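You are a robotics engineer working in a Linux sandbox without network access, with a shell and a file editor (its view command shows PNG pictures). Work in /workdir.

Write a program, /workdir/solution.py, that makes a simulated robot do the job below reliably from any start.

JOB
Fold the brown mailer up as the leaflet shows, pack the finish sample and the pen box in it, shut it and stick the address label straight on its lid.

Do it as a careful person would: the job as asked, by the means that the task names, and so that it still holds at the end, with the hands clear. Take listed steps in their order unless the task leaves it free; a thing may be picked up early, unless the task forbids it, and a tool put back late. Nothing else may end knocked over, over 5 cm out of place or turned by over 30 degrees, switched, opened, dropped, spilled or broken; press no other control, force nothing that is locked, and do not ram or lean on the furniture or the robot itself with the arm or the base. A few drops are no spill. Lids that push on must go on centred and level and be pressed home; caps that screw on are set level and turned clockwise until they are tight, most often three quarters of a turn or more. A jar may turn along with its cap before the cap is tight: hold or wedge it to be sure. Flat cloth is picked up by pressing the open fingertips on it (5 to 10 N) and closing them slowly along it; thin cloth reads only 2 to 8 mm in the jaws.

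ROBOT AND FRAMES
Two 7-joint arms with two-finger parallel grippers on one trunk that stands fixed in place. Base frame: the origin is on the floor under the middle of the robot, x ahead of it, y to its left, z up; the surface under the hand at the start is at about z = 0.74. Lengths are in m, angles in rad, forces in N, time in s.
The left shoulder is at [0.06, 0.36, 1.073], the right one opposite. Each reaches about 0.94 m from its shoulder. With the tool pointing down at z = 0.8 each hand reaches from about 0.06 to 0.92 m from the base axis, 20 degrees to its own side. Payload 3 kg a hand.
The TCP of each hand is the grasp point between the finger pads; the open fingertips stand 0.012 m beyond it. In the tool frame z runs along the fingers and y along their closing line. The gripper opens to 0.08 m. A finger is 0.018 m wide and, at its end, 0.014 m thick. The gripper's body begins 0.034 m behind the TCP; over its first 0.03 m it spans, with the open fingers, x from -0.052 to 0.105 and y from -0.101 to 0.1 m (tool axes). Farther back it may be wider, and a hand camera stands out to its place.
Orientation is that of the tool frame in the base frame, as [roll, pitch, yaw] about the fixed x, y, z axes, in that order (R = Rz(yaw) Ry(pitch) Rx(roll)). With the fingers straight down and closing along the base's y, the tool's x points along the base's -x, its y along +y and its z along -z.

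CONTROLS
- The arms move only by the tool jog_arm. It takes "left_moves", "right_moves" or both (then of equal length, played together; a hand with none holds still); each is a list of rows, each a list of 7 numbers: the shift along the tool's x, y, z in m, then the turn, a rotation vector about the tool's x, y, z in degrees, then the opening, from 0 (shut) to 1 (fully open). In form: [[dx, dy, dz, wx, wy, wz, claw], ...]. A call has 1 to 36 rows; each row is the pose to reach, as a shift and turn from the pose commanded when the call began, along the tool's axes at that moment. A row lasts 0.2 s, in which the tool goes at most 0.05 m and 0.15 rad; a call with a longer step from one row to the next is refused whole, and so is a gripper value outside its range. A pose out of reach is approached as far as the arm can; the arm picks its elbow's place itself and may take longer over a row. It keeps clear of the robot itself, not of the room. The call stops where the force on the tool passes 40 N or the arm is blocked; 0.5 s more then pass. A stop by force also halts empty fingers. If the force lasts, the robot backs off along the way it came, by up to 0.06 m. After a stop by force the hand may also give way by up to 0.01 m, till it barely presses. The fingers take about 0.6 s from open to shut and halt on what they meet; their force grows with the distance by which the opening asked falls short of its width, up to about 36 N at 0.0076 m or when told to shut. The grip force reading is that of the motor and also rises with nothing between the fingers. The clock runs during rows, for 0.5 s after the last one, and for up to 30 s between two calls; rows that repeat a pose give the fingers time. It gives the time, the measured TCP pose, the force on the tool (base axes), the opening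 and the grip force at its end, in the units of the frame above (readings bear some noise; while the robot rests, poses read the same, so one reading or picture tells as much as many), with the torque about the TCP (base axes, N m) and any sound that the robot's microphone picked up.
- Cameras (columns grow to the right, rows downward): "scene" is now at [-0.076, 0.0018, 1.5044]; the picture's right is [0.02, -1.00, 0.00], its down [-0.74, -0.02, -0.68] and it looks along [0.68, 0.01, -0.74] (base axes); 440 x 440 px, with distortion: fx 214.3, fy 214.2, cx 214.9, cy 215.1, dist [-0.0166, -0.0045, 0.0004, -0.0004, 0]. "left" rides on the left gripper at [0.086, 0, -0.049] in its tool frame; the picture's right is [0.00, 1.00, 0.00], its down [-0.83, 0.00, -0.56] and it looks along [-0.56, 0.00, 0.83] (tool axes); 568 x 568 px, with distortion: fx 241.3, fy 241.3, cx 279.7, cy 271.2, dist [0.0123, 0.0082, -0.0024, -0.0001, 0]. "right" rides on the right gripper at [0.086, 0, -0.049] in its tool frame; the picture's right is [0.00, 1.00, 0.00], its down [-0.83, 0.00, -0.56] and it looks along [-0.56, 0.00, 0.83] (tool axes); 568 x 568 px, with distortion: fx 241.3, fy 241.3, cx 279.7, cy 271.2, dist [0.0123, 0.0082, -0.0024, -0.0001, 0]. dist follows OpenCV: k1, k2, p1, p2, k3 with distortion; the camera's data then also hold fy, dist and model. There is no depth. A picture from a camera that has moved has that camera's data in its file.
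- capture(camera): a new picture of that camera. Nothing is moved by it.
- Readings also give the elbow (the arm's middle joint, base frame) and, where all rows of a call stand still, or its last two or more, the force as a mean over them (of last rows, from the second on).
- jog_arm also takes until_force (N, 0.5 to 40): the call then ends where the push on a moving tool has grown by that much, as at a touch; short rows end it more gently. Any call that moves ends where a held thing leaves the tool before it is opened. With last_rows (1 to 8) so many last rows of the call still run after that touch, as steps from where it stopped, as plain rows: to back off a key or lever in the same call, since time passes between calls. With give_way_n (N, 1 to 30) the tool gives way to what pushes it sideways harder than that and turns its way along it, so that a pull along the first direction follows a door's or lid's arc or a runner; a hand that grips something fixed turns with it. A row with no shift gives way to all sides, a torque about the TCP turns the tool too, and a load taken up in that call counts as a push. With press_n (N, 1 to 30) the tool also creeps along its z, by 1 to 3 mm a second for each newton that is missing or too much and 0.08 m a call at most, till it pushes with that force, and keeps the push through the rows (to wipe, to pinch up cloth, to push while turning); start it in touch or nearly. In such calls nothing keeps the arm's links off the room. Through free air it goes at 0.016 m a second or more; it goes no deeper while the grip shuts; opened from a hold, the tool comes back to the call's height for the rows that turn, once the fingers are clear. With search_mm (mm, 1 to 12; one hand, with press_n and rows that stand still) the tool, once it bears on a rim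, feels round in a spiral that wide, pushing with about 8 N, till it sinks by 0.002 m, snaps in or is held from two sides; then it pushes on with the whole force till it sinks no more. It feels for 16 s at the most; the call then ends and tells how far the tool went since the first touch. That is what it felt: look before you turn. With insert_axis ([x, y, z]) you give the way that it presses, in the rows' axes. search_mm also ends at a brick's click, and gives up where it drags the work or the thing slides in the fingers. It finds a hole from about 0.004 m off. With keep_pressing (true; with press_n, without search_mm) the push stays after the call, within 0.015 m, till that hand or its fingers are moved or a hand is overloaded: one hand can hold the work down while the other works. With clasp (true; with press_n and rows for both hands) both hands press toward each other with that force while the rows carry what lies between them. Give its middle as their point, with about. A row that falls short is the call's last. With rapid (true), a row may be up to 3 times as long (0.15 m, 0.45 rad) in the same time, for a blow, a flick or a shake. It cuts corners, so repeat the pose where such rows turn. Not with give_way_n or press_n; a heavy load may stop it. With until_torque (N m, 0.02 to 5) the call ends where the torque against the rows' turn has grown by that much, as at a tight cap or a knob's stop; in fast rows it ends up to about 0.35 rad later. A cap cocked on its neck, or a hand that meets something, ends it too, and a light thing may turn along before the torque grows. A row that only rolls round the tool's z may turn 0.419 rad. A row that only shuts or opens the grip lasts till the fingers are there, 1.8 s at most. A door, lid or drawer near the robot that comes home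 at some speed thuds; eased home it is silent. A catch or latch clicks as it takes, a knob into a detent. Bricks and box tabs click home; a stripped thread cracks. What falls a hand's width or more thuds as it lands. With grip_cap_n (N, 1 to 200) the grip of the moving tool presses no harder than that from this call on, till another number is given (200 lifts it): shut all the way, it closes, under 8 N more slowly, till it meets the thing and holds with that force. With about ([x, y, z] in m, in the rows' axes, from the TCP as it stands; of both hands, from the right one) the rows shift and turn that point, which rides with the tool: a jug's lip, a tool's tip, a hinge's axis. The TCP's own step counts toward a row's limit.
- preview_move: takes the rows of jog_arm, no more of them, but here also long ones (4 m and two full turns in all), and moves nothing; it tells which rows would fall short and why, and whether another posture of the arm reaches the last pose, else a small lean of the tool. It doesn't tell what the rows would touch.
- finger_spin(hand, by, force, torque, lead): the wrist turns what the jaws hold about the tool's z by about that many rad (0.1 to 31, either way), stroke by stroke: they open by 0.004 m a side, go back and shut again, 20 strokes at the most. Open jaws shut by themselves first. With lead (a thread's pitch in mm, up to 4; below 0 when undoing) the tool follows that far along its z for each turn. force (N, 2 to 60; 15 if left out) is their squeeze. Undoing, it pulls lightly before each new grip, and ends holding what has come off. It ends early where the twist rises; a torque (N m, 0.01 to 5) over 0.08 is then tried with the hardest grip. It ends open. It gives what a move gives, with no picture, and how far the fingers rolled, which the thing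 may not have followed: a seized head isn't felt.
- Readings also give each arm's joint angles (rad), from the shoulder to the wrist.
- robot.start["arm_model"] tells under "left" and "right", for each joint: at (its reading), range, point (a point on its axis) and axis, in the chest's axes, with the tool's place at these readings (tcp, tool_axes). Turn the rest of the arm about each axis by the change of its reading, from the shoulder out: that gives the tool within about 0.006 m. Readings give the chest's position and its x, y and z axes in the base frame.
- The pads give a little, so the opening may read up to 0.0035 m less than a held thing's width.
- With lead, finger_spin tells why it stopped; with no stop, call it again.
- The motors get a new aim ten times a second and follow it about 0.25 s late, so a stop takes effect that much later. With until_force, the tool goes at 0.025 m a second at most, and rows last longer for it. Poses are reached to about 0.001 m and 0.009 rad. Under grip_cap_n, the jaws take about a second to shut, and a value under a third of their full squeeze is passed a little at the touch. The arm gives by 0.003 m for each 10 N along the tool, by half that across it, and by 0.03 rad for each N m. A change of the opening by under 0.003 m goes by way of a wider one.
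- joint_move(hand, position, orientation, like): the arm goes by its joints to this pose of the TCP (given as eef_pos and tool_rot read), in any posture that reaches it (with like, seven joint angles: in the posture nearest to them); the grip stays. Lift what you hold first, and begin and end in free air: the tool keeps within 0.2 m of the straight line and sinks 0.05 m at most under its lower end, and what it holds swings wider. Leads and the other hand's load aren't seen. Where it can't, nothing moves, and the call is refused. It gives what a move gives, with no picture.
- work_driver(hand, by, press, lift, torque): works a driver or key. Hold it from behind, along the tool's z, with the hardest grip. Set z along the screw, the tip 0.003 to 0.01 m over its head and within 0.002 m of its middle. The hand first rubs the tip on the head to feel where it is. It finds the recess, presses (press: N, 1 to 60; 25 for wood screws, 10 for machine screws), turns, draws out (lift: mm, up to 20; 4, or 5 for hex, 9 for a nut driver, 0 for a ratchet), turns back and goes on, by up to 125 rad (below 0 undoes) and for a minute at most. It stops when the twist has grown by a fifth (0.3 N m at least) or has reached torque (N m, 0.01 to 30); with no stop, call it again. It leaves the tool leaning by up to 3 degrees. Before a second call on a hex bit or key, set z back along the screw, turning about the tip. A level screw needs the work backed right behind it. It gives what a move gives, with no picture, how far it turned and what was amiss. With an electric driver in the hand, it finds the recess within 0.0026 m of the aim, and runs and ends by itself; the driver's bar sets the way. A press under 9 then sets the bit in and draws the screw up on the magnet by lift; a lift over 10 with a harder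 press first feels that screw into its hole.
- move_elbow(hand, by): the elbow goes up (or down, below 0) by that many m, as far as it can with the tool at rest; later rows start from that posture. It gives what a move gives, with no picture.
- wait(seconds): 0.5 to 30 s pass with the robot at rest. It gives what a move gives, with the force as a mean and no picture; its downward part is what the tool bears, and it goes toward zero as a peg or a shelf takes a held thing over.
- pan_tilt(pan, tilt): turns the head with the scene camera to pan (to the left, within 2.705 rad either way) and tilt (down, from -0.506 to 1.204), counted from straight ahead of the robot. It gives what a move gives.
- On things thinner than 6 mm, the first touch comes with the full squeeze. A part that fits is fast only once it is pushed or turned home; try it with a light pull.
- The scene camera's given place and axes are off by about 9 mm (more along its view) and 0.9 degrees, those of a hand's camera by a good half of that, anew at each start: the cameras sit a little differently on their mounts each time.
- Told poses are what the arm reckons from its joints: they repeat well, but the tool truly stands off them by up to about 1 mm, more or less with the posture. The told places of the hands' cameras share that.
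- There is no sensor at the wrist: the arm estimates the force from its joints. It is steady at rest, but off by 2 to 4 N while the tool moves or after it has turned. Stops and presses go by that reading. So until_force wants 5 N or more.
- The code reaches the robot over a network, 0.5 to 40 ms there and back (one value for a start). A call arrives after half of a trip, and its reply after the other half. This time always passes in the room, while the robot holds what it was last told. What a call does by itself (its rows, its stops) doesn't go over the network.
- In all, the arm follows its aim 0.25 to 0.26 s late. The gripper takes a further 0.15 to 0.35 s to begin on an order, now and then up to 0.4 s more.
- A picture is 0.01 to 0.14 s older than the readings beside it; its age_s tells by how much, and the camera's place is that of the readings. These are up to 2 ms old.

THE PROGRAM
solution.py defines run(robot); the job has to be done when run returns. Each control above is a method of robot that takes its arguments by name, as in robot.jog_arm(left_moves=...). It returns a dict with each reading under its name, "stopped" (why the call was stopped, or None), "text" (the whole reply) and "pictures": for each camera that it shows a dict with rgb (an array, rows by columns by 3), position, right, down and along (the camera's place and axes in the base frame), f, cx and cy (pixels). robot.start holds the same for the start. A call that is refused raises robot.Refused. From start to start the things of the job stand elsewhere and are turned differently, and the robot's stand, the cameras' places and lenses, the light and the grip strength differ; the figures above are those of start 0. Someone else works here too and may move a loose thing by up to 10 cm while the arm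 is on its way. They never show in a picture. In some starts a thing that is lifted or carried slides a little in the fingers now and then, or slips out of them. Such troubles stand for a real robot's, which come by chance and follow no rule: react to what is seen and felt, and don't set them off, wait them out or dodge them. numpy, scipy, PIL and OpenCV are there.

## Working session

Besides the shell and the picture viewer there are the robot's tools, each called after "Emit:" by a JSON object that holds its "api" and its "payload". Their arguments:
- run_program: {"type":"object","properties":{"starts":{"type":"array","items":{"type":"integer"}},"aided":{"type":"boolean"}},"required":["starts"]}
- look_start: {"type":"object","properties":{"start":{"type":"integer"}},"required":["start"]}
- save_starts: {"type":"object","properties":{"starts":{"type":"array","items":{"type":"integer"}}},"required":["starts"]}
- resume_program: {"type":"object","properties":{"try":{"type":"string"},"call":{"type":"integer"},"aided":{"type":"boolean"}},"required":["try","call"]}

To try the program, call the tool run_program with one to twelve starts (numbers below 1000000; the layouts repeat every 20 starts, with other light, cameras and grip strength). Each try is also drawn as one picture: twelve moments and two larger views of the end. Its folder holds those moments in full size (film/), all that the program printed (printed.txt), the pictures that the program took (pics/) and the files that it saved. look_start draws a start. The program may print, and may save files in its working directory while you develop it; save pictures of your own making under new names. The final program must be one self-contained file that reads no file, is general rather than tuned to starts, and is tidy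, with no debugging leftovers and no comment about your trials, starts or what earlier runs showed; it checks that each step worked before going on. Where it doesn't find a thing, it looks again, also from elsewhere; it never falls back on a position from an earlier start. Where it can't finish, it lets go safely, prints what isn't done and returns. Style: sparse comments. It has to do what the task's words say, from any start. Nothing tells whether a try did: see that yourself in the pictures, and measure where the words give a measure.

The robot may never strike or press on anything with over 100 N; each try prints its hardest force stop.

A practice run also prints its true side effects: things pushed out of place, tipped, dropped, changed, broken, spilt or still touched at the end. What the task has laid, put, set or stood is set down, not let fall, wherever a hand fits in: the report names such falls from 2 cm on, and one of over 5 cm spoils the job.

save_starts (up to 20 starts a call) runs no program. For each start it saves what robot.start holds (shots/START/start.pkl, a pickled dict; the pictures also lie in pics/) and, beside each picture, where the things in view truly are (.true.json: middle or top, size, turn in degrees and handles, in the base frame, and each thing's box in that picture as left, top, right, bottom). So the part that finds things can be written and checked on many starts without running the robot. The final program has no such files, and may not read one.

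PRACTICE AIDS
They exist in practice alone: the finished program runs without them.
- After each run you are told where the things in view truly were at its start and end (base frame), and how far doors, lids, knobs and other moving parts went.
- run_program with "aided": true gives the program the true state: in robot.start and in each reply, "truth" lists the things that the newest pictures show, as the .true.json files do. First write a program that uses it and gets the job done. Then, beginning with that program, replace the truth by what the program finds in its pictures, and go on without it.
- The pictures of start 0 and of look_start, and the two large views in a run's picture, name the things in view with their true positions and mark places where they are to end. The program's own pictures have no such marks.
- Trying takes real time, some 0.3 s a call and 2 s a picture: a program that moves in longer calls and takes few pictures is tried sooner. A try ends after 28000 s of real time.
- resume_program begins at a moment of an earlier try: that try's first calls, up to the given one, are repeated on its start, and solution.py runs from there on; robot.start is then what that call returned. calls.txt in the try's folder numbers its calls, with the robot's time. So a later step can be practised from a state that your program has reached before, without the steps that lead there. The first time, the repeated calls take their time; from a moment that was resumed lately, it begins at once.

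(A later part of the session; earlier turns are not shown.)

```bash
cd /workdir && sed -n 1051,1555p solution.py
```

```text
        A.places[name] = Frame(*(place.o + shift)[:2], place.yaw)
    raise Failed('there is no room to grip the %s' % name)


def pick(A, P, width):
    """Takes what lies at P; tells whether it is as wide as it should be, and lets go if not."""
    hover(A, {'left': P}, 70)
    if not A.move({'left': P}, v=50):
        A.grip('left', 0)
        if holds(A, width):
            return True
    let_go(A, width)
    return False


def let_go(A, width):
    A.grip('left', width + 16)
    A.go({'left': A.cmd['left'].up(70)}, v=150)


def holds(A, width):
    return abs(A.measured('left').g - width) < 5


def transfer(A, P, Q, width):
    """Carries a thing from P to Q and sets it down there; tells whether it got there."""
    if not pick(A, P, width):
        return False
    start = A.cmd['left'].up(max(30, Q.p[2] - P.p[2] + 12))
    above = Q.up(start.p[2] - Q.p[2])
    A.move({'left': [start] + [unwind(start, above, t) for t in (0.5, 1)] + [Q.up(10)]}, v=150, retries=0)
    arrived = holds(A, width)
    if arrived:
        A.move({'left': A.cmd['left'].up(Q.p[2] - A.cmd['left'].p[2])}, v=18)
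    let_go(A, width)
    return arrived


def pile_up(A, aside):
    """Lays the pen box across the sample, clear of the folding if `aside`, and returns the sample's place."""
    spares = [Frame(x, y, 180) for x in (590, 645, 700) for y in (450, 495)]
    for _ in range(12):
        S, _ = set_free(A, 'finish sample', 'pen box')
        if aside and (S.o[0] < 575 or S.o[1] < 435):
            pen = A.places['pen box'] or find(A, 'pen box')[0]
            spare = max(spares, key=lambda G: min(np.linalg.norm(G.o - pen.o), 135))
            arrived = transfer(A, S.pose([0, 0, 6], plumb(0), 80), spare.pose([0, 0, 6.5], plumb(0)), SAMPLE_WIDTH)
            A.places['finish sample'] = spare if arrived else None
            continue
        seat = facing(S.moved(-20, 0, 90))
        pen, top = set_free(A, 'pen box', 'finish sample')
        if top == 34 and (np.abs(seat.local(pen.o)) < [7, 5, 1]).all() and abs(wrap(pen.yaw - seat.yaw, 180)) < 7:
            return S
        arrived = transfer(A, pen.pose([0, 0, top - 11], plumb(0), 60), seat.pose([0, 0, 24], plumb(0)), PEN_WIDTH)
        A.places['pen box'] = seat if arrived else None
    raise Failed('the pen box could not be laid on the finish sample')


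def piled(view, S, top):
    """Tells whether the view shows the sample at S, with the pen box hiding its far end."""
    near, far = (np.nan_to_num(view.at(view.teal, S.point(grid(x, x + 12, -15, 15, 0) + [0, 0, top]))).mean()
                 for x in (12, -28))
    return near > 0.5 and far < 0.3


def slide(A):
    """How far the carried pile has slid toward the camera; infinite if a part of it is gone."""
    P, view = A.cmd['left'], A.see('left')
    S, top = Frame(*P.p[:2], P.R.as_euler('xyz', degrees=True)[2]).moved(-15, 0), P.p[2] - 2
    if not (holds(A, SAMPLE_WIDTH) and piled(view, S, top)):
        return np.inf
    view.hands.append(S.point(prism(rect(-60, -7, -56, 56), top, top + 17)))
    share, found = A.outline(view, 'finish sample', S, top)
    return S.local(found.o)[0] if share > 0.5 else np.inf


def lower_pile(A):
    """Carries the pile to the box and lowers it into it, while the right hand looks on; tells whether it got there."""
    def at(x, y, z):
        return A.F.pose([x, y - 11, z + 19], plumb(-90))

    def bring(v, *poses):
        return not A.move({'left': poses, 'right': lookout(A.F, 1)}, v, retries=0) and holds(A, SAMPLE_WIDTH)

    A.locate(('right', 'scene'))
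    P, beside = A.cmd['left'].up(20), at(-230, 50, 8)
    if not (bring(60, P) and bring(150, unwind(P, beside, 0.5), beside) and abs(slide(A)) < 7
            and bring(100, at(-190, -15, 62))):
        return False
    for _ in range(3):
        F = A.locate(CAMERAS)
        if not bring(150, at(-30, -15, 62), at(0, -7, 62)):
            return False
        if A.locate().near(F, 6, 3):
            break
    y = slide(A)
    return abs(y) < 9 and bring(60, at(0, y - 4, 60), at(0, y - 4, 25), at(0, y, 10)) and bring(20, at(0, y, 0))


def packed(A):
    """Looks into the box and tells whether both things lie in it."""
    hover(A, {'left': A.F.pose([0, -15, 89], plumb(-90), 70)}, 101)
    inside, view = A.locate().point(grid(-66, 67, -36, 43, 30)), A.views[0]
    teal, plain = (np.nan_to_num(view.at(image, inside)) > 0.5 for image in (view.teal, view.plain))
    sample, pen = teal.mean() > 0.12, (plain & ~teal).mean() > 0.1
    need(sample == pen, 'only one of the two things has got into the mailer')
    return sample


def make_room(A):
    """Moves the box away from what has dropped beside it."""
    F = A.F
    if F.o[1] > max(feeder(A)[1] + 300, 50):
        A.F = F.moved(100, 0)
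        A.go({'right': lookout(A.F, 1)})
        transfer(A, F.pose([-80, -22, 42], plumb(-90), 36), A.F.pose([-80, -22, 42], plumb(-90)), 9)
        A.locate(CAMERAS)


def pack(A):
    """Puts the sample into the box by its near end, the pen box riding on it."""
    for _ in range(6):
        start = pile_up(A, aside=False).pose([15, 0, 7], plumb(0))
        if not pick(A, start.gap(80), SAMPLE_WIDTH):
            continue
        if not lower_pile(A) and holds(A, SAMPLE_WIDTH):
            if A.F.local(A.cmd['left'].p)[0] > -190:
                hover(A, {'left': A.F.pose([-230, -26, 81], plumb(-90))}, 93)
            hover(A, {'left': start}, 93)
            A.move({'left': start.up(25)}, v=100)
            A.move({'left': start}, v=18, until_force=8)
        let_go(A, SAMPLE_WIDTH - 2)
        if A.F.local(A.cmd['left'].p)[0] > -200:
            if packed(A):
                return
            make_room(A)
        A.places.update({'finish sample': None, 'pen box': None})
    raise Failed('the finish sample and the pen box did not get into the mailer')


# Shutting the lid

HINGE = np.array([0, 53, 60.7])


def wing_grip(F, side, angle, g=0):
    u, v = 44 * cs(angle)
    return F.pose(HINGE + [side * (72 + u), -v - 2, 58], rot('z', -side * angle) * leaning(side, 10), g)


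def wing_pose(F, side, u, v, g, lid=88):
    """The inner finger's pad, u outside the wing's crease and v inside the lid, which stands open by `lid`."""
    R = rot('x', 90 - lid)
    return on_pad(F, HINGE + R.apply([side * (72 + u), -v, 62]), R * from_side(side, 25), g, [0, -1, -1])


def both(pose, F, *rows):
    return {HAND[side]: [pose(F, side, *row) for row in rows] for side in HAND}


def approach(A, poses, height):
    """Brings the hands over poses(F) and looks again from there, until they find the mailer where it was."""
    for _ in range(3):
        F = A.F
        hover(A, poses(F), height)
        if A.locate(list(poses(F))).near(F, 8, 4):
            break
    return A.F


def take_wings(A):
    def grips(F):
        return {HAND[side]: wing_grip(F, side, 0, 40) for side in HAND}

    F = A.F
    hover(A, {HAND[side]: F.pose([side * 170, -20, 100], plumb(-90), 40) for side in HAND}, 0)
    hover(A, {HAND[side]: grips(F)[HAND[side]].shifted(F.R.apply([side * 80, 0, 50])) for side in HAND}, 0)
    for _ in range(3):
        F = approach(A, grips, 180)
        for h in HANDS:
            A.swivel(h, 0)
        A.go({h: P.up(45) for h, P in grips(F).items()})
        if not A.move(grips(F), v=100):
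            A.go(both(wing_grip, F, (0,)))
            if all(A.layers(h) == 1 for h in HANDS):
                return F
        A.go({h: A.cmd[h].gap(40) for h in HANDS})
    raise Failed("the lid's wings could not be gripped")


def crease_wings(A):
    A.go({'left': lookout(A.F, -1)})
    if not A.locate().near(bench(A, 345), 30, 10):
        settle(A)
    F = take_wings(A)
    for side in HAND:
        A.go({HAND[side]: [wing_grip(F, side, a) for a in steps(0, 100, 10)]})
        A.go({HAND[side]: [wing_grip(F, side, a) for a in steps(100, 40, 10)]})
    A.go(both(wing_grip, F, (40, 30)))
    A.go({h: A.cmd[h].up(40) for h in HANDS}, v=100)
    A.go({HAND[side]: A.cmd[HAND[side]].shifted(F.R.apply([side * 70, 0, 0])) for side in HAND})
    A.folds.update({'wing left': 40, 'wing right': 40})


def fold_wings(A):
    """Pinches both wings flat against the lid, so that they stay turned in; the left hand keeps its hold."""
    def at(*rows):
        return {HAND[side]: [wing_pose(F, side, *row) for row in rows] for side in loose}

    loose = list(HAND)
    for _ in range(4):
        F = approach(A, lambda F: {HAND[side]: wing_pose(F, side, 80, 12, 56) for side in loose}, 0)
        A.go(at((45, 12, 56)))
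        A.go(at((32, 12, 56), (18, 22, 56), (0, 26, 44)), v=40)
        A.go(at((-8, 25, 30), (-20, 18, 22)), v=15)
        A.go(at((-20, 1, 0)), v=15, jump=True)
        A.wait(0.5)
        loose = [side for side in HAND if A.layers(HAND[side]) != 2]
        A.folds.update({'wing left': 172, 'wing right': 172})
        for side in loose or [1]:
            leave_wing(A, F, side, 88)
        if not loose:
            return
    raise Failed("the lid's wings could not be folded in")


def leave_wing(A, F, side, lid):
    h = HAND[side]
    A.go({h: [wing_pose(F, side, *k, lid) for k in ((-17, 24, 30), (2, 26, 34))]}, v=20)
    A.go({h: wing_pose(F, side, 70, 26, 34, lid)})
    A.folds['wing' + SIDE[side]] = 97


def on_lid(lid, s):
    """A point (y, z) on the lid's outer face, s from its hinge."""
    return HINGE[1:] + s * cs(180 - lid) + 1.5 * cs(90 - lid)


def on_flap(lid, flap, r):
    return HINGE[1:] + 99.5 * cs(180 - lid) + r * cs(180 - lid + flap) + 1.5 * cs(90 - lid + flap)


def roof(F, lid, flap):
    """One fingertip on the tuck flap and the other on the lid."""
    tilt = np.interp(lid, (24, 60), (13, -9))
    r, s = 47.5 * cs([lid + tilt, flap - lid - tilt])[1] / cs(flap)[1]
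    return F.pose([16, *(on_flap(lid, flap, r) + on_lid(lid, 99.5 - s)) / 2], rot('x', tilt) * plumb(0), 50)


def bend_flap(A):
    def pushing(flap):
        return on_pad(F, [16, *on_flap(60, flap, 44) + [14, 0]], plumb(0), 50, [0, -1, 0])

    F = A.locate(['right'])
    A.go({'left': [wing_pose(F, -1, -19, 1, 0, lid) for lid in steps(88, 60, 7)]})
    hover(A, {'right': pushing(-25).shifted(F.R.apply([130, 0, 0]))}, 235)
    hover(A, {'right': pushing(-25)}, 235)
    A.go({'right': [pushing(a) for a in steps(-40, 50, 15)]}, v=60)
    A.go({'right': roof(F, 60, 112)}, v=40)
    leave_wing(A, F, -1, 60)
    A.go({'left': steadying(F, 130, 75)})
    need(A.bent({'lid': 32, 'flap': 108}), 'the tuck flap could not be bent')


def steadying(F, x, z):
    """The lower edges of the left fingertips, spread along the left wall."""
    return F.pose([-x, 0, z], from_side(-1, 15), 64, (-9, 0, 12))


def steer_flap(A):
    """Holds the box down and lowers the lid, the tuck flap bent far enough to pass behind the front wall."""
    A.go({'left': steadying(A.F, 81, 68)}, v=80)
    need(A.move({'left': steadying(A.F, 81, 52)}, v=8, until_force=7), 'the left hand missed the wall')
    A.go({'left': A.cmd['left'].up(-4)}, v=8)
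    lid = 60
    for flap in (114, 119, 124):
        for goal in (40, 24):
            A.go({'right': [roof(A.F, angle, flap) for angle in steps(lid, goal, 10)]}, v=30)
            lid, A.folds['lid'] = goal, 88 - goal
            A.locate()
            if A.seen['flap'] < 104:
                break
        else:
            return
    raise Failed('the tuck flap does not go in')


def shut_lid(A):
    def pressing(lid, lean):
        return on_pad(F, [16, *on_lid(lid, 52)], rot('x', lean) * plumb(0), 70, [0, 1, 0])

    F = A.F
    A.go({'right': pressing(21, 15)}, v=6, w=8)
    A.go({'right': pressing(8, 0)}, v=20)
    A.move({'right': pressing(0, 0).up(-12)}, v=10, until_force=18)
    home = A.measured('right').p[2] - 12 < 62.5
    A.go({h: A.cmd[h].up(20) for h in HANDS}, v=40)
    A.go({'left': lookout(F, -1), 'right': A.cmd['right'].up(40)})
    shut = {'wing left': 90, 'wing right': 90, 'back': 91, 'lid': 91, 'flap': 89, 'front': 84}
    need(home and A.bent(shut), 'the lid does not stay shut')


# Labelling

LABEL_X = 19


def label_grip(L, y, z, g=0, slope=57, x=16):
    """The right hand at the label's near right corner, its pads sloping up toward the robot."""
    return L.pose([x, y, z], rot('x', 90 - slope) * rot('y', 75) * plumb(180), g)


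def upright(L):
    """The label's place, its y pointing into the feeder."""
    return L.moved(0, 0, 180) if wrap(L.yaw) > 0 else L


def feeder(A):
    return upright(A.places['address label']).point([0, 43, 0])


def on_feeder(A, L):
    view = A.see('right')
    *label, housing = (np.nanmedian(view.at(view.light, L.point(grid(-21, 22, y, y + 12, 75)))) for y in (0, 20, 50))
    return min(label) - housing > 0.8


def peel_label(A):
    """Gets a finger under the label's free end, pinches it and draws it off the feeder."""
    park(A, -1)
    for _ in range(3):
        L = upright(find(A, 'address label')[0])
        A.swivel('right', 0)
        hover(A, {'right': label_grip(L, -7, 74, 48, x=85)}, 130)
        A.go({'right': label_grip(L, -7, 74, 48, x=85)}, v=100)
        if on_feeder(A, L):
            A.go({'right': label_grip(L, -7, 74, 48)}, v=50)
            A.go({'right': label_grip(L, -17, 86, 16)}, v=12)
            A.go({'right': label_grip(L, -19, 88)}, jump=True)
            A.wait(0.7)
            A.go({'right': [label_grip(L, 1, 128), label_grip(L, 1, 150)]}, v=30)
            A.go({'right': label_grip(L, 1, 150, x=75)}, v=100)
            if not on_feeder(A, L):
                return
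    raise Failed('the label did not come off its feeder')


def thumb(L, x, y, z):
    return L.pose([x, y, z], leaning(-1, 20), 0, (8.8, 0, 12))


def stick_label(A):
    """Lays the label's far end on the lid, holds it there and draws the sticky finger out from under the rest."""
    hover(A, {'left': lookout(A.F, -1)}, 120)
    A.go({'left': lookout(A.F, -1)})
    for _ in range(3):
        F = A.F
        A.go({'right': label_grip(F.moved(LABEL_X, 0), 5, 150)}, v=150)
        if A.locate(CAMERAS).near(F, 8, 4):
            break
    F, L = A.F, A.F.moved(LABEL_X, 0)
    hover(A, {'left': thumb(L, -70, 32, 90)}, 120)
    A.go({'right': label_grip(L, 5, 122), 'left': thumb(L, -70, 32, 90)}, v=60)
    A.go({'right': label_grip(L, -12, 92, slope=68)}, v=20)
    A.go({'left': thumb(L, -17, 32, 70)}, v=100)
    A.move({'left': thumb(L, -17, 32, 52)}, v=10, until_force=8)
    A.go({'left': A.cmd['left'].up(-2)})
    A.go({'right': label_grip(L, -11, 92, 14, 68)})
    A.go({'right': label_grip(L, -40, 86, 14, 68)}, v=15)
    A.go({'right': label_grip(L, -60, 110, 14, 68, 150)})
    A.go({'left': thumb(L, -17, 32, 120)}, v=40)


def press_label(A):
    """Presses the label on all over, from the end that is stuck to the other."""
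    L = A.F.moved(LABEL_X, 0)
    park(A, 1)
    hover(A, {'left': L.pose([0, 31, 70], plumb(-90))}, 110)
    for y in (31, 15, 0, -15, -31):
        for gap in (0, 28):
            P = L.pose([0, y, 70], plumb(-90), gap)
            A.go({'left': [A.cmd['left'].up(10), P]}, v=50)
            need(A.move({'left': P.up(-20)}, v=12, until_force=7), 'the lid gives way under the label')
    A.go({'left': A.cmd['left'].up(12)}, v=30)
    A.go({'left': L.pose([0, 20, 150], plumb(-90), 80)})
    F = A.locate(('left', 'scene'))
    share, found = A.outline(A.views[0], 'label on card', F.moved(LABEL_X, 2), 61)
    need(share > 0.6 and found.near(F.moved(LABEL_X, 2), 15, 5), 'the label does not lie straight on the lid')
    park(A, -1)


# The job

def prepare(A):
    find(A, 'address label')
    pile_up(A, aside=True)


def lookout(F, side, g=0):
    return F.pose([side * 200, -40, 120], plumb(-90 + side * 45), g)


def bench(A, room):
    """A place for the mailer, at least that far to the left of the label feeder."""
    return Frame(min(A.edge + 207, 480), np.clip(feeder(A)[1] + room, 105, 250), -90)


def fold_front(A):
    for _ in range(3):
        if catch_front(A, A.F):
            return raise_front(A, A.F)
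        align(A)
    raise Failed('the front wall could not be gripped')


def fold_back(A):
    F, G = Frame(A.edge + 7, A.F.o[1], -90), Frame(max(440, A.edge + 100), 125, -62)
    raise_back(A, F, G, catch_flap(A, F))
    A.F, A.folds = G, {'front': 70, 'back': 78, 'lid': 5, 'flap': 5}


def to_bench(A):
    G = bench(A, 385)
    A.go({'left': lookout(G, -1).up(80), 'right': A.cmd['right'].up(100)})
    A.go({'left': lookout(G, -1), 'right': Pose(A.cmd['right'].p, plumb(-90), 44)})
    A.swivel('right', -0.2)
    A.swivel('left', 0)
    carry(A, G, 1)


def left_ears(A):
    A.locate()
    face_ears(A, -1)
    for end in (-1, 1):
        fold_ear(A, -1, end)
        leave_ear(A, -1, end)


def left_wall(A):
    """The wall latches only while front and back stand upright; pinching a right ear to either of them sees to that."""
    close_side(A, bench(A, 385), -1)
    leave_front(A, 1)
    face_ears(A, 1)
    for _ in range(3):
        fold_ear(A, 1, 1)
        press_wall(A, -1)
        leave_ear(A, 1, 1)
        fold_ear(A, 1, -1)
        press_wall(A, -1)
        if A.clicks:
            break
        leave_ear(A, 1, -1)
    leave_wall(A, -1)
    take_front(A, -1)
    leave_ear(A, 1, -1)


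def right_wall(A):
    close_side(A, bench(A, 455), 1)
    for _ in range(3):
        press_wall(A, 1)
        if A.clicks:
            break
    leave_wall(A, 1)


def settle(A):
    """Leaves the box where both hands reach it well."""
    G = bench(A, 345)
    hover(A, {'right': lookout(G, 1)}, 130)
    carry(A, G, -1)
    leave_front(A, -1)
    A.go({'left': lookout(G, -1)})
    A.locate()


JOB = (('finding the things', (survey, prepare)),
       ('folding the mailer', (align, fold_front, fold_back, to_bench, left_ears, left_wall, right_wall, settle)),
       ('packing it', (pack,)),
       ('shutting it', (crease_wings, fold_wings, bend_flap, steer_flap, shut_lid)),
       ('labelling it', (peel_label, stick_label, press_label)))


def withdraw(A):
    """Sets down what a hand carries, opens the fingers and takes both hands clear."""
    for h in HANDS:
        if A.cmd[h].g == 0 and (A.layers(h) == 4 or 0.15 < A.measured(h).g < 1):
            A.move({h: A.cmd[h].up(min(0, 18 - A.cmd[h].p[2]))}, v=20, until_force=6)
        P = A.cmd[h].gap(A.measured(h).g + 16)
        A.move({h: P}, grip_cap_n=200)
        A.move({h: [P.back(60), P.back(60).up(60)]}, v=80)


def run(robot):
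    A = Cell(robot)
    for done, (_, stages) in enumerate(JOB):
        try:
            for stage in stages:
                stage(A)
        except Exception as trouble:
            print('Not done: %s (%s).' % (', '.join(name for name, _ in JOB[done:]), trouble))
            with suppress(robot.Refused):
                withdraw(A)
            return
    print('Done: the mailer is folded, packed, shut and labelled.')
```

Emit:
{"api": "run_program", "payload": {"starts": [6012,6033,6054,6075,6096,6117,6138,6159,6164,6187,6209,6223]}}

```text
start 6012: the program ran to its end; ended at 599 s after 377 calls; force stops 0; side effects: none; picture: runs/114_start6012/film.png
truly, at the start (base frame, m): brown mailer middle [0.501, -0.041, 0.741], turned -118.0 degrees; finish sample middle [0.344, 0.233, 0.748], turned -120.0 degrees; brown mailer inside top [0.505, -0.043, 0.743], turned -118.0 degrees; pen box middle [0.528, 0.239, 0.748], turned 122.0 degrees; address label middle [0.547, -0.362, 0.815], turned -56.0 degrees; brown mailer left front ear middle [0.479, 0.087, 0.741], turned to -0.0 degrees (shut 90.0, open 0.0); brown mailer left inner wall middle [0.585, 0.116, 0.741], turned to -0.0 degrees (shut 90.0, open 0.0); brown mailer left wall top middle [0.57, 0.088, 0.741], turned to -0.0 degrees (shut 90.0, open 0.0); brown mailer left outer wall middle [0.554, 0.059, 0.741], turned to -0.0 degrees (shut 90.0, open 0.0); brown mailer right back ear middle [0.523, -0.168, 0.741], turned to 0.0 degrees (shut 90.0, open 0.0); label feeder middle [0.583, -0.338, 0.777], turned -56.0 degrees; brown mailer right wall top middle [0.432, -0.169, 0.741], turned to -0.0 degrees (shut 90.0, open 0.0); brown mailer right inner wall middle [0.417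, -0.198, 0.741], turned to -0.0 degrees (shut 90.0, open 0.0); brown mailer right outer wall middle [0.448, -0.14, 0.741], turned to -0.0 degrees (shut 90.0, open 0.0); brown mailer right lid wing middle [0.599, -0.199, 0.741], turned to 0.0 degrees (shut 90.0, open 0.0); brown mailer front wall middle [0.43, -0.003, 0.741], turned to 0.0 degrees (shut 90.0, open 0.0)
truly, at the end (base frame, m): brown mailer middle [0.486, 0.143, 0.741], turned -88.0 degrees; address label middle [0.488, 0.123, 0.8], turned -90.0 degrees; label feeder middle [0.583, -0.338, 0.777], turned -56.0 degrees; brown mailer left wall top middle [0.484, 0.223, 0.801], turned to 87.8 degrees (shut 90.0, open 0.0); brown mailer left outer wall middle [0.484, 0.226, 0.771], turned to 89.5 degrees (shut 90.0, open 0.0); brown mailer left lid wing middle [0.487, 0.21, 0.777], turned to 103.2 degrees (shut 90.0, open 0.0); brown mailer left inner wall middle [0.484, 0.219, 0.772], turned to 91.4 degrees (shut 90.0, open 0.0); brown mailer left front ear middle [0.451, 0.222, 0.772], turned to 89.4 degrees (shut 90.0, open 0.0); brown mailer lid middle [0.488, 0.143, 0.798], turned to 92.9 degrees (shut 90.0, open 0.0); brown mailer back wall middle [0.537, 0.144, 0.771], turned to 89.8 degrees (shut 90.0, open 0.0); brown mailer tuck flap middle [0.438, 0.142, 0.77], turned to 86.3 degrees (shut 90.0, open 0.0); brown mailer front wall middle [0.431, 0.141, 0.77], turned to 83.5 degrees (shut 90.0, open 0.0); brown mailer right wall top middle [0.488, 0.063, 0.801], turned to 89.6 degrees (shut 90.0, open 0.0); brown mailer right lid wing middle [0.49, 0.074, 0.777], turned to 99.0 degrees (shut 90.0, open 0.0); brown mailer right inner wall middle [0.488, 0.067, 0.772], turned to 89.7 degrees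 (shut 90.0, open 0.0); brown mailer right outer wall middle [0.488, 0.059, 0.771], turned to 89.5 degrees (shut 90.0, open 0.0)
truly, parts that move: brown mailer left front ear turns from 90 (shut) to 0 (open) degrees: -0 at the start, -0 to 172 on the way, 89.4 at the end; brown mailer left inner wall turns from 90 (shut) to 0 (open) degrees: -0 at the start, -0 to 121.7 on the way, 91.4 at the end; brown mailer left wall top turns from 90 (shut) to 0 (open) degrees: -0 at the start, -0.3 to 89.9 on the way, 87.8 at the end; brown mailer left outer wall turns from 90 (shut) to 0 (open) degrees: -0 at the start, -0.4 to 90.6 on the way, 89.5 at the end; brown mailer right back ear turns from 90 (shut) to 0 (open) degrees: 0 at the start, -8.3 to 172 on the way, 90 at the end; brown mailer right wall top turns from 90 (shut) to 0 (open) degrees: -0 at the start, -0.4 to 95.5 on the way, 89.6 at the end; brown mailer right inner wall turns from 90 (shut) to 0 (open) degrees: -0 at the start, -0 to 109 on the way, 89.7 at the end; brown mailer right outer wall turns from 90 (shut) to 0 (open) degrees: -0 at the start, -2.4 to 90.8 on the way, 89.5 at the end
Done: the mailer is folded, packed, shut and labelled.

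start 6033: the program ran to its end; ended at 634 s after 391 calls; force stops 0; side effects: none; picture: runs/114_start6033/film.png
truly, at the start (base frame, m): brown mailer middle [0.499, -0.042, 0.741], turned 70.0 degrees; finish sample middle [0.448, 0.384, 0.748], turned -58.0 degrees; brown mailer inside top [0.495, -0.041, 0.743], turned 70.0 degrees; pen box middle [0.436, 0.179, 0.748], turned 136.0 degrees; address label middle [0.538, -0.314, 0.815], turned -120.0 degrees; label feeder middle [0.576, -0.336, 0.777], turned -120.0 degrees; brown mailer right inner wall middle [0.559, 0.125, 0.741], turned to -0.0 degrees (shut 90.0, open 0.0); brown mailer right wall top middle [0.548, 0.095, 0.741], turned to -0.0 degrees (shut 90.0, open 0.0); brown mailer right outer wall middle [0.537, 0.064, 0.741], turned to -0.0 degrees (shut 90.0, open 0.0); brown mailer right back ear middle [0.459, 0.081, 0.741], turned to 0.0 degrees (shut 90.0, open 0.0); brown mailer left front ear middle [0.539, -0.165, 0.741], turned to -0.0 degrees (shut 90.0, open 0.0); brown mailer right front ear middle [0.609, 0.027, 0.741], turned to -0.0 degrees (shut 90.0, open 0.0); brown mailer left inner wall middle [0.439, -0.209, 0.741], turned to -0.0 degrees (shut 90.0, open 0.0); brown mailer left wall top middle [0.45, -0.179, 0.741], turned to -0.0 degrees (shut 90.0, open 0.0); brown mailer right lid wing middle [0.379, 0.1, 0.741], turned to 0.0 degrees (shut 90.0, open 0.0); brown mailer left outer wall middle [0.461, -0.148, 0.741], turned to -0.0 degrees (shut 90.0, open 0.0)
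truly, at the end (base frame, m): brown mailer middle [0.483, 0.102, 0.741], turned -86.0 degrees; address label middle [0.486, 0.083, 0.8], turned -85.0 degrees; label feeder middle [0.576, -0.336, 0.777], turned -120.0 degrees; brown mailer left wall top middle [0.478, 0.182, 0.801], turned to 89.2 degrees (shut 90.0, open 0.0); brown mailer left outer wall middle [0.477, 0.186, 0.771], turned to 89.5 degrees (shut 90.0, open 0.0); brown mailer left lid wing middle [0.482, 0.169, 0.777], turned to 103.2 degrees (shut 90.0, open 0.0); brown mailer left inner wall middle [0.478, 0.178, 0.772], turned to 90.1 degrees (shut 90.0, open 0.0); brown mailer left front ear middle [0.445, 0.18, 0.772], turned to 89.4 degrees (shut 90.0, open 0.0); brown mailer lid middle [0.486, 0.102, 0.798], turned to 93.3 degrees (shut 90.0, open 0.0); brown mailer back wall middle [0.535, 0.106, 0.771], turned to 89.3 degrees (shut 90.0, open 0.0); brown mailer tuck flap middle [0.435, 0.099, 0.77], turned to 85.8 degrees (shut 90.0, open 0.0); brown mailer front wall middle [0.429, 0.098, 0.77], turned to 83.6 degrees (shut 90.0, open 0.0); leaflet middle [0.825, -0.091, 0.873], turned -91.0 degrees; brown mailer right wall top middle [0.489, 0.022, 0.801], turned to 90.2 degrees (shut 90.0, open 0.0); brown mailer right lid wing middle [0.491, 0.033, 0.777], turned to 95.5 degrees (shut 90.0, open 0.0); brown mailer right inner wall middle [0.489, 0.026, 0.772], turned to 89.1 degrees (shut 90.0, open 0.0)
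truly, parts that move: brown mailer right inner wall turns from 90 (shut) to 0 (open) degrees: -0 at the start, -0 to 110.1 on the way, 89.1 at the end; brown mailer right wall top turns from 90 (shut) to 0 (open) degrees: -0 at the start, -0.2 to 98.4 on the way, 90.2 at the end; brown mailer right outer wall turns from 90 (shut) to 0 (open) degrees: -0 at the start, -2.9 to 90.7 on the way, 89.5 at the end; brown mailer right back ear turns from 90 (shut) to 0 (open) degrees: 0 at the start, -8.5 to 172 on the way, 89.4 at the end; brown mailer left front ear turns from 90 (shut) to 0 (open) degrees: -0 at the start, -0.1 to 172 on the way, 89.4 at the end; brown mailer right front ear turns from 90 (shut) to 0 (open) degrees: -0 at the start, -0.2 to 172 on the way, 89.6 at the end; brown mailer left inner wall turns from 90 (shut) to 0 (open) degrees: -0 at the start, -0 to 121.3 on the way, 90.1 at the end; brown mailer left wall top turns from 90 (shut) to 0 (open) degrees: -0 at the start, -0.4 to 90 on the way, 89.2 at the end
Done: the mailer is folded, packed, shut and labelled.

start 6054: the program ran to its end; ended at 596 s after 374 calls; force stops 0; side effects: none; picture: runs/114_start6054/film.png
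truly, at the start (base frame, m): brown mailer middle [0.419, 0.04, 0.741], turned -69.0 degrees; finish sample middle [0.464, 0.452, 0.748], turned 156.0 degrees; brown mailer inside top [0.423, 0.041, 0.743], turned -69.0 degrees; pen box middle [0.58, 0.296, 0.748], turned 154.0 degrees; address label middle [0.475, -0.264, 0.815], turned -70.0 degrees; brown mailer left lid wing middle [0.537, 0.184, 0.741], turned to 0.0 degrees (shut 90.0, open 0.0); brown mailer right front ear middle [0.381, -0.084, 0.741], turned to -0.0 degrees (shut 90.0, open 0.0); brown mailer right outer wall middle [0.459, -0.066, 0.741], turned to -0.0 degrees (shut 90.0, open 0.0); brown mailer left back ear middle [0.458, 0.163, 0.741], turned to 0.0 degrees (shut 90.0, open 0.0); brown mailer front wall middle [0.344, 0.011, 0.741], turned to 0.0 degrees (shut 90.0, open 0.0); brown mailer right wall top middle [0.47, -0.097, 0.741], turned to -0.0 degrees (shut 90.0, open 0.0); brown mailer left inner wall middle [0.357, 0.206, 0.741], turned to -0.0 degrees (shut 90.0, open 0.0); brown mailer right inner wall middle [0.482, -0.127, 0.741], turned to -0.0 degrees (shut 90.0, open 0.0); brown mailer right back ear middle [0.53, -0.028, 0.741], turned to 0.0 degrees (shut 90.0, open 0.0); brown mailer left wall top middle [0.368, 0.176, 0.741], turned to -0.0 degrees (shut 90.0, open 0.0); brown mailer back wall middle [0.495, 0.068, 0.741], turned to -0.0 degrees (shut 90.0, open 0.0)
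truly, at the end (base frame, m): brown mailer middle [0.49, 0.102, 0.741], turned -87.0 degrees; address label middle [0.494, 0.082, 0.8], turned -88.0 degrees; label feeder middle [0.515, -0.249, 0.777], turned -70.0 degrees; brown mailer left wall top middle [0.486, 0.182, 0.801], turned to 89.3 degrees (shut 90.0, open 0.0); brown mailer left outer wall middle [0.486, 0.185, 0.771], turned to 89.5 degrees (shut 90.0, open 0.0); brown mailer left inner wall middle [0.487, 0.178, 0.772], turned to 90.0 degrees (shut 90.0, open 0.0); brown mailer left lid wing middle [0.489, 0.169, 0.777], turned to 103.2 degrees (shut 90.0, open 0.0); brown mailer left front ear middle [0.454, 0.18, 0.772], turned to 89.4 degrees (shut 90.0, open 0.0); brown mailer lid middle [0.492, 0.102, 0.798], turned to 92.4 degrees (shut 90.0, open 0.0); brown mailer back wall middle [0.542, 0.104, 0.771], turned to 90.2 degrees (shut 90.0, open 0.0); brown mailer tuck flap middle [0.442, 0.099, 0.77], turned to 86.9 degrees (shut 90.0, open 0.0); brown mailer front wall middle [0.436, 0.099, 0.77], turned to 83.5 degrees (shut 90.0, open 0.0); brown mailer right wall top middle [0.494, 0.021, 0.801], turned to 89.5 degrees (shut 90.0, open 0.0); sealed lacquer tin middle [0.905, -0.48, 0.778], turned -62.0 degrees; brown mailer right lid wing middle [0.496, 0.032, 0.777], turned to 94.8 degrees (shut 90.0, open 0.0); brown mailer right inner wall middle [0.494, 0.025, 0.772], turned to 89.8 degrees (shut 90.0, open 0.0)
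truly, parts that move: brown mailer left lid wing turns from 90 (shut) to 0 (open) degrees: 0 at the start, 0 to 172 on the way, 103.2 at the end; brown mailer right front ear turns from 90 (shut) to 0 (open) degrees: -0 at the start, -0.2 to 172 on the way, 89.6 at the end; brown mailer right outer wall turns from 90 (shut) to 0 (open) degrees: -0 at the start, -1.6 to 90.7 on the way, 89.5 at the end; brown mailer left back ear turns from 90 (shut) to 0 (open) degrees: 0 at the start, -1.2 to 172 on the way, 89.5 at the end; brown mailer front wall turns from 90 (shut) to 0 (open) degrees: 0 at the start, 0 to 121.5 on the way, 83.5 at the end; brown mailer right wall top turns from 90 (shut) to 0 (open) degrees: -0 at the start, -0.4 to 98.2 on the way, 89.5 at the end; brown mailer left inner wall turns from 90 (shut) to 0 (open) degrees: -0 at the start, -0 to 121.3 on the way, 90 at the end; brown mailer right inner wall turns from 90 (shut) to 0 (open) degrees: -0 at the start, -0 to 110.3 on the way, 89.8 at the end
Done: the mailer is folded, packed, shut and labelled.

start 6075: the program ran to its end; ended at 662 s after 413 calls; force stops 0; side effects: none; picture: runs/114_start6075/film.png
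truly, at the start (base frame, m): brown mailer middle [0.503, 0.001, 0.741], turned 60.0 degrees; finish sample middle [0.521, 0.348, 0.748], turned 60.0 degrees; brown mailer inside top [0.5, 0.003, 0.743], turned 60.0 degrees; pen box middle [0.739, 0.063, 0.748], turned -72.0 degrees; address label middle [0.499, -0.349, 0.815], turned -97.0 degrees; brown mailer left front ear middle [0.521, -0.127, 0.741], turned to -0.0 degrees (shut 90.0, open 0.0); label feeder middle [0.541, -0.354, 0.777], turned -97.0 degrees; brown mailer left wall top middle [0.431, -0.125, 0.741], turned to -0.0 degrees (shut 90.0, open 0.0); brown mailer left inner wall middle [0.415, -0.153, 0.741], turned to -0.0 degrees (shut 90.0, open 0.0); brown mailer left outer wall middle [0.447, -0.097, 0.741], turned to -0.0 degrees (shut 90.0, open 0.0); brown mailer right inner wall middle [0.592, 0.155, 0.741], turned to -0.0 degrees (shut 90.0, open 0.0); brown mailer front wall middle [0.573, -0.039, 0.741], turned to 0.0 degrees (shut 90.0, open 0.0); brown mailer right wall top middle [0.576, 0.128, 0.741], turned to -0.0 degrees (shut 90.0, open 0.0); brown mailer right outer wall middle [0.56, 0.099, 0.741], turned to -0.0 degrees (shut 90.0, open 0.0); brown mailer right back ear middle [0.485, 0.13, 0.741], turned to 0.0 degrees (shut 90.0, open 0.0); brown mailer left back ear middle [0.383, -0.048, 0.741], turned to 0.0 degrees (shut 90.0, open 0.0)
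truly, at the end (base frame, m): brown mailer middle [0.489, 0.119, 0.741], turned -88.0 degrees; address label middle [0.491, 0.1, 0.8], turned -90.0 degrees; label feeder middle [0.541, -0.354, 0.777], turned -97.0 degrees; brown mailer left wall top middle [0.486, 0.199, 0.801], turned to 89.8 degrees (shut 90.0, open 0.0); brown mailer left outer wall middle [0.486, 0.202, 0.771], turned to 89.5 degrees (shut 90.0, open 0.0); brown mailer left lid wing middle [0.489, 0.186, 0.777], turned to 103.2 degrees (shut 90.0, open 0.0); brown mailer left inner wall middle [0.486, 0.195, 0.772], turned to 89.5 degrees (shut 90.0, open 0.0); brown mailer left front ear middle [0.454, 0.198, 0.772], turned to 89.4 degrees (shut 90.0, open 0.0); brown mailer lid middle [0.491, 0.119, 0.798], turned to 93.0 degrees (shut 90.0, open 0.0); brown mailer back wall middle [0.54, 0.12, 0.771], turned to 89.6 degrees (shut 90.0, open 0.0); brown mailer tuck flap middle [0.44, 0.117, 0.77], turned to 86.2 degrees (shut 90.0, open 0.0); brown mailer front wall middle [0.434, 0.117, 0.77], turned to 83.6 degrees (shut 90.0, open 0.0); brown mailer right wall top middle [0.491, 0.039, 0.801], turned to 89.9 degrees (shut 90.0, open 0.0); brown mailer right lid wing middle [0.493, 0.051, 0.777], turned to 102.0 degrees (shut 90.0, open 0.0); brown mailer right inner wall middle [0.491, 0.042, 0.772], turned to 89.4 degrees (shut 90.0, open 0.0); brown mailer right outer wall middle [0.491, 0.035, 0.771], turned to 89.5 degrees (shut 90.0, open 0.0)
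truly, parts that move: brown mailer left front ear turns from 90 (shut) to 0 (open) degrees: -0 at the start, -0 to 172 on the way, 89.4 at the end; brown mailer left wall top turns from 90 (shut) to 0 (open) degrees: -0 at the start, -0.3 to 90.4 on the way, 89.8 at the end; brown mailer left inner wall turns from 90 (shut) to 0 (open) degrees: -0 at the start, -0 to 121.5 on the way, 89.5 at the end; brown mailer left outer wall turns from 90 (shut) to 0 (open) degrees: -0 at the start, -0.4 to 90.5 on the way, 89.5 at the end; brown mailer right inner wall turns from 90 (shut) to 0 (open) degrees: -0 at the start, -0 to 108.3 on the way, 89.4 at the end; brown mailer front wall turns from 90 (shut) to 0 (open) degrees: 0 at the start, 0 to 121.1 on the way, 83.6 at the end; brown mailer right wall top turns from 90 (shut) to 0 (open) degrees: -0 at the start, -0.2 to 98.4 on the way, 89.9 at the end; brown mailer right outer wall turns from 90 (shut) to 0 (open) degrees: -0 at the start, -2.5 to 90.7 on the way, 89.5 at the end
Done: the mailer is folded, packed, shut and labelled.

start 6096: the program ran to its end; ended at 593 s after 367 calls; force stops 0; side effects: none; picture: runs/114_start6096/film.png
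truly, at the start (base frame, m): brown mailer middle [0.455, 0.114, 0.741], turned -66.0 degrees; finish sample middle [0.369, 0.372, 0.748], turned 56.0 degrees; brown mailer inside top [0.458, 0.116, 0.743], turned -66.0 degrees; pen box middle [0.522, 0.36, 0.748], turned -124.0 degrees; address label middle [0.426, -0.245, 0.815], turned -100.0 degrees; leaflet middle [0.815, 0.008, 0.873], turned -94.0 degrees; brown mailer left inner wall middle [0.382, 0.276, 0.741], turned to -0.0 degrees (shut 90.0, open 0.0); brown mailer left wall top middle [0.395, 0.247, 0.741], turned to -0.0 degrees (shut 90.0, open 0.0); brown mailer left outer wall middle [0.408, 0.217, 0.741], turned to -0.0 degrees (shut 90.0, open 0.0); brown mailer left back ear middle [0.485, 0.24, 0.741], turned to 0.0 degrees (shut 90.0, open 0.0); brown mailer right inner wall middle [0.528, -0.048, 0.741], turned to -0.0 degrees (shut 90.0, open 0.0); brown mailer right back ear middle [0.569, 0.053, 0.741], turned to 0.0 degrees (shut 90.0, open 0.0); brown mailer right wall top middle [0.514, -0.019, 0.741], turned to -0.0 degrees (shut 90.0, open 0.0); brown mailer right lid wing middle [0.64, 0.095, 0.741], turned to 0.0 degrees (shut 90.0, open 0.0); brown mailer right outer wall middle [0.501, 0.011, 0.741], turned to -0.0 degrees (shut 90.0, open 0.0); brown mailer left lid wing middle [0.563, 0.265, 0.741], turned to 0.0 degrees (shut 90.0, open 0.0)
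truly, at the end (base frame, m): brown mailer middle [0.458, 0.08, 0.741], turned -87.0 degrees; address label middle [0.461, 0.061, 0.8], turned -88.0 degrees; label feeder middle [0.469, -0.252, 0.777], turned -100.0 degrees; brown mailer left wall top middle [0.454, 0.16, 0.801], turned to 89.6 degrees (shut 90.0, open 0.0); brown mailer left outer wall middle [0.454, 0.163, 0.771], turned to 89.5 degrees (shut 90.0, open 0.0); brown mailer left inner wall middle [0.454, 0.156, 0.772], turned to 89.7 degrees (shut 90.0, open 0.0); brown mailer left lid wing middle [0.457, 0.147, 0.777], turned to 102.3 degrees (shut 90.0, open 0.0); brown mailer left front ear middle [0.422, 0.158, 0.772], turned to 89.4 degrees (shut 90.0, open 0.0); sealed lacquer tin middle [0.855, -0.48, 0.778], turned -62.0 degrees; brown mailer lid middle [0.46, 0.08, 0.798], turned to 92.9 degrees (shut 90.0, open 0.0); brown mailer back wall middle [0.51, 0.083, 0.771], turned to 89.8 degrees (shut 90.0, open 0.0); brown mailer tuck flap middle [0.41, 0.077, 0.77], turned to 86.4 degrees (shut 90.0, open 0.0); brown mailer front wall middle [0.404, 0.076, 0.77], turned to 83.8 degrees (shut 90.0, open 0.0); painted swatch middle [0.865, 0.57, 0.749], turned -109.0 degrees; brown mailer right wall top middle [0.463, -0.001, 0.8], turned to 91.0 degrees (shut 90.0, open 0.0)
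truly, parts that move: brown mailer left inner wall turns from 90 (shut) to 0 (open) degrees: -0 at the start, -0 to 121.7 on the way, 89.7 at the end; brown mailer left wall top turns from 90 (shut) to 0 (open) degrees: -0 at the start, -0.5 to 91 on the way, 89.6 at the end; brown mailer left outer wall turns from 90 (shut) to 0 (open) degrees: -0 at the start, -0.4 to 90.6 on the way, 89.5 at the end; brown mailer left back ear turns from 90 (shut) to 0 (open) degrees: 0 at the start, -1.2 to 172 on the way, 89.5 at the end; brown mailer right inner wall turns from 90 (shut) to 0 (open) degrees: -0 at the start, -3.8 to 109.9 on the way, 88.3 at the end; brown mailer right back ear turns from 90 (shut) to 0 (open) degrees: 0 at the start, -8 to 172 on the way, 89.4 at the end; brown mailer right wall top turns from 90 (shut) to 0 (open) degrees: -0 at the start, -0.1 to 95.1 on the way, 91 at the end; brown mailer right lid wing turns from 90 (shut) to 0 (open) degrees: 0 at the start, -0.2 to 172 on the way, 94.6 at the end
Done: the mailer is folded, packed, shut and labelled.

start 6117: the program ran to its end; ended at 585 s after 362 calls; force stops 0; side effects: none; picture: runs/114_start6117/film.png
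truly, at the start (base frame, m): brown mailer middle [0.432, -0.067, 0.741], turned -110.0 degrees; finish sample middle [0.648, 0.194, 0.748], turned -149.0 degrees; brown mailer inside top [0.436, -0.069, 0.743], turned -110.0 degrees; pen box middle [0.446, 0.314, 0.748], turned -149.0 degrees; address label middle [0.458, -0.386, 0.815], turned -75.0 degrees; label feeder middle [0.499, -0.375, 0.777], turned -75.0 degrees; brown mailer right lid wing middle [0.55, -0.211, 0.741], turned to 0.0 degrees (shut 90.0, open 0.0); brown mailer right back ear middle [0.471, -0.191, 0.741], turned to 0.0 degrees (shut 90.0, open 0.0); brown mailer right wall top middle [0.381, -0.204, 0.741], turned to -0.0 degrees (shut 90.0, open 0.0); brown mailer right inner wall middle [0.37, -0.234, 0.741], turned to -0.0 degrees (shut 90.0, open 0.0); brown mailer right outer wall middle [0.393, -0.173, 0.741], turned to -0.0 degrees (shut 90.0, open 0.0); brown mailer lid middle [0.583, -0.123, 0.741], turned to -0.0 degrees (shut 90.0, open 0.0); brown mailer back wall middle [0.508, -0.096, 0.741], turned to -0.0 degrees (shut 90.0, open 0.0); brown mailer tuck flap middle [0.653, -0.15, 0.741], turned to -0.0 degrees (shut 90.0, open 0.0); brown mailer left inner wall middle [0.494, 0.099, 0.741], turned to -0.0 degrees (shut 90.0, open 0.0); brown mailer right front ear middle [0.322, -0.136, 0.741], turned to -0.0 degrees (shut 90.0, open 0.0)
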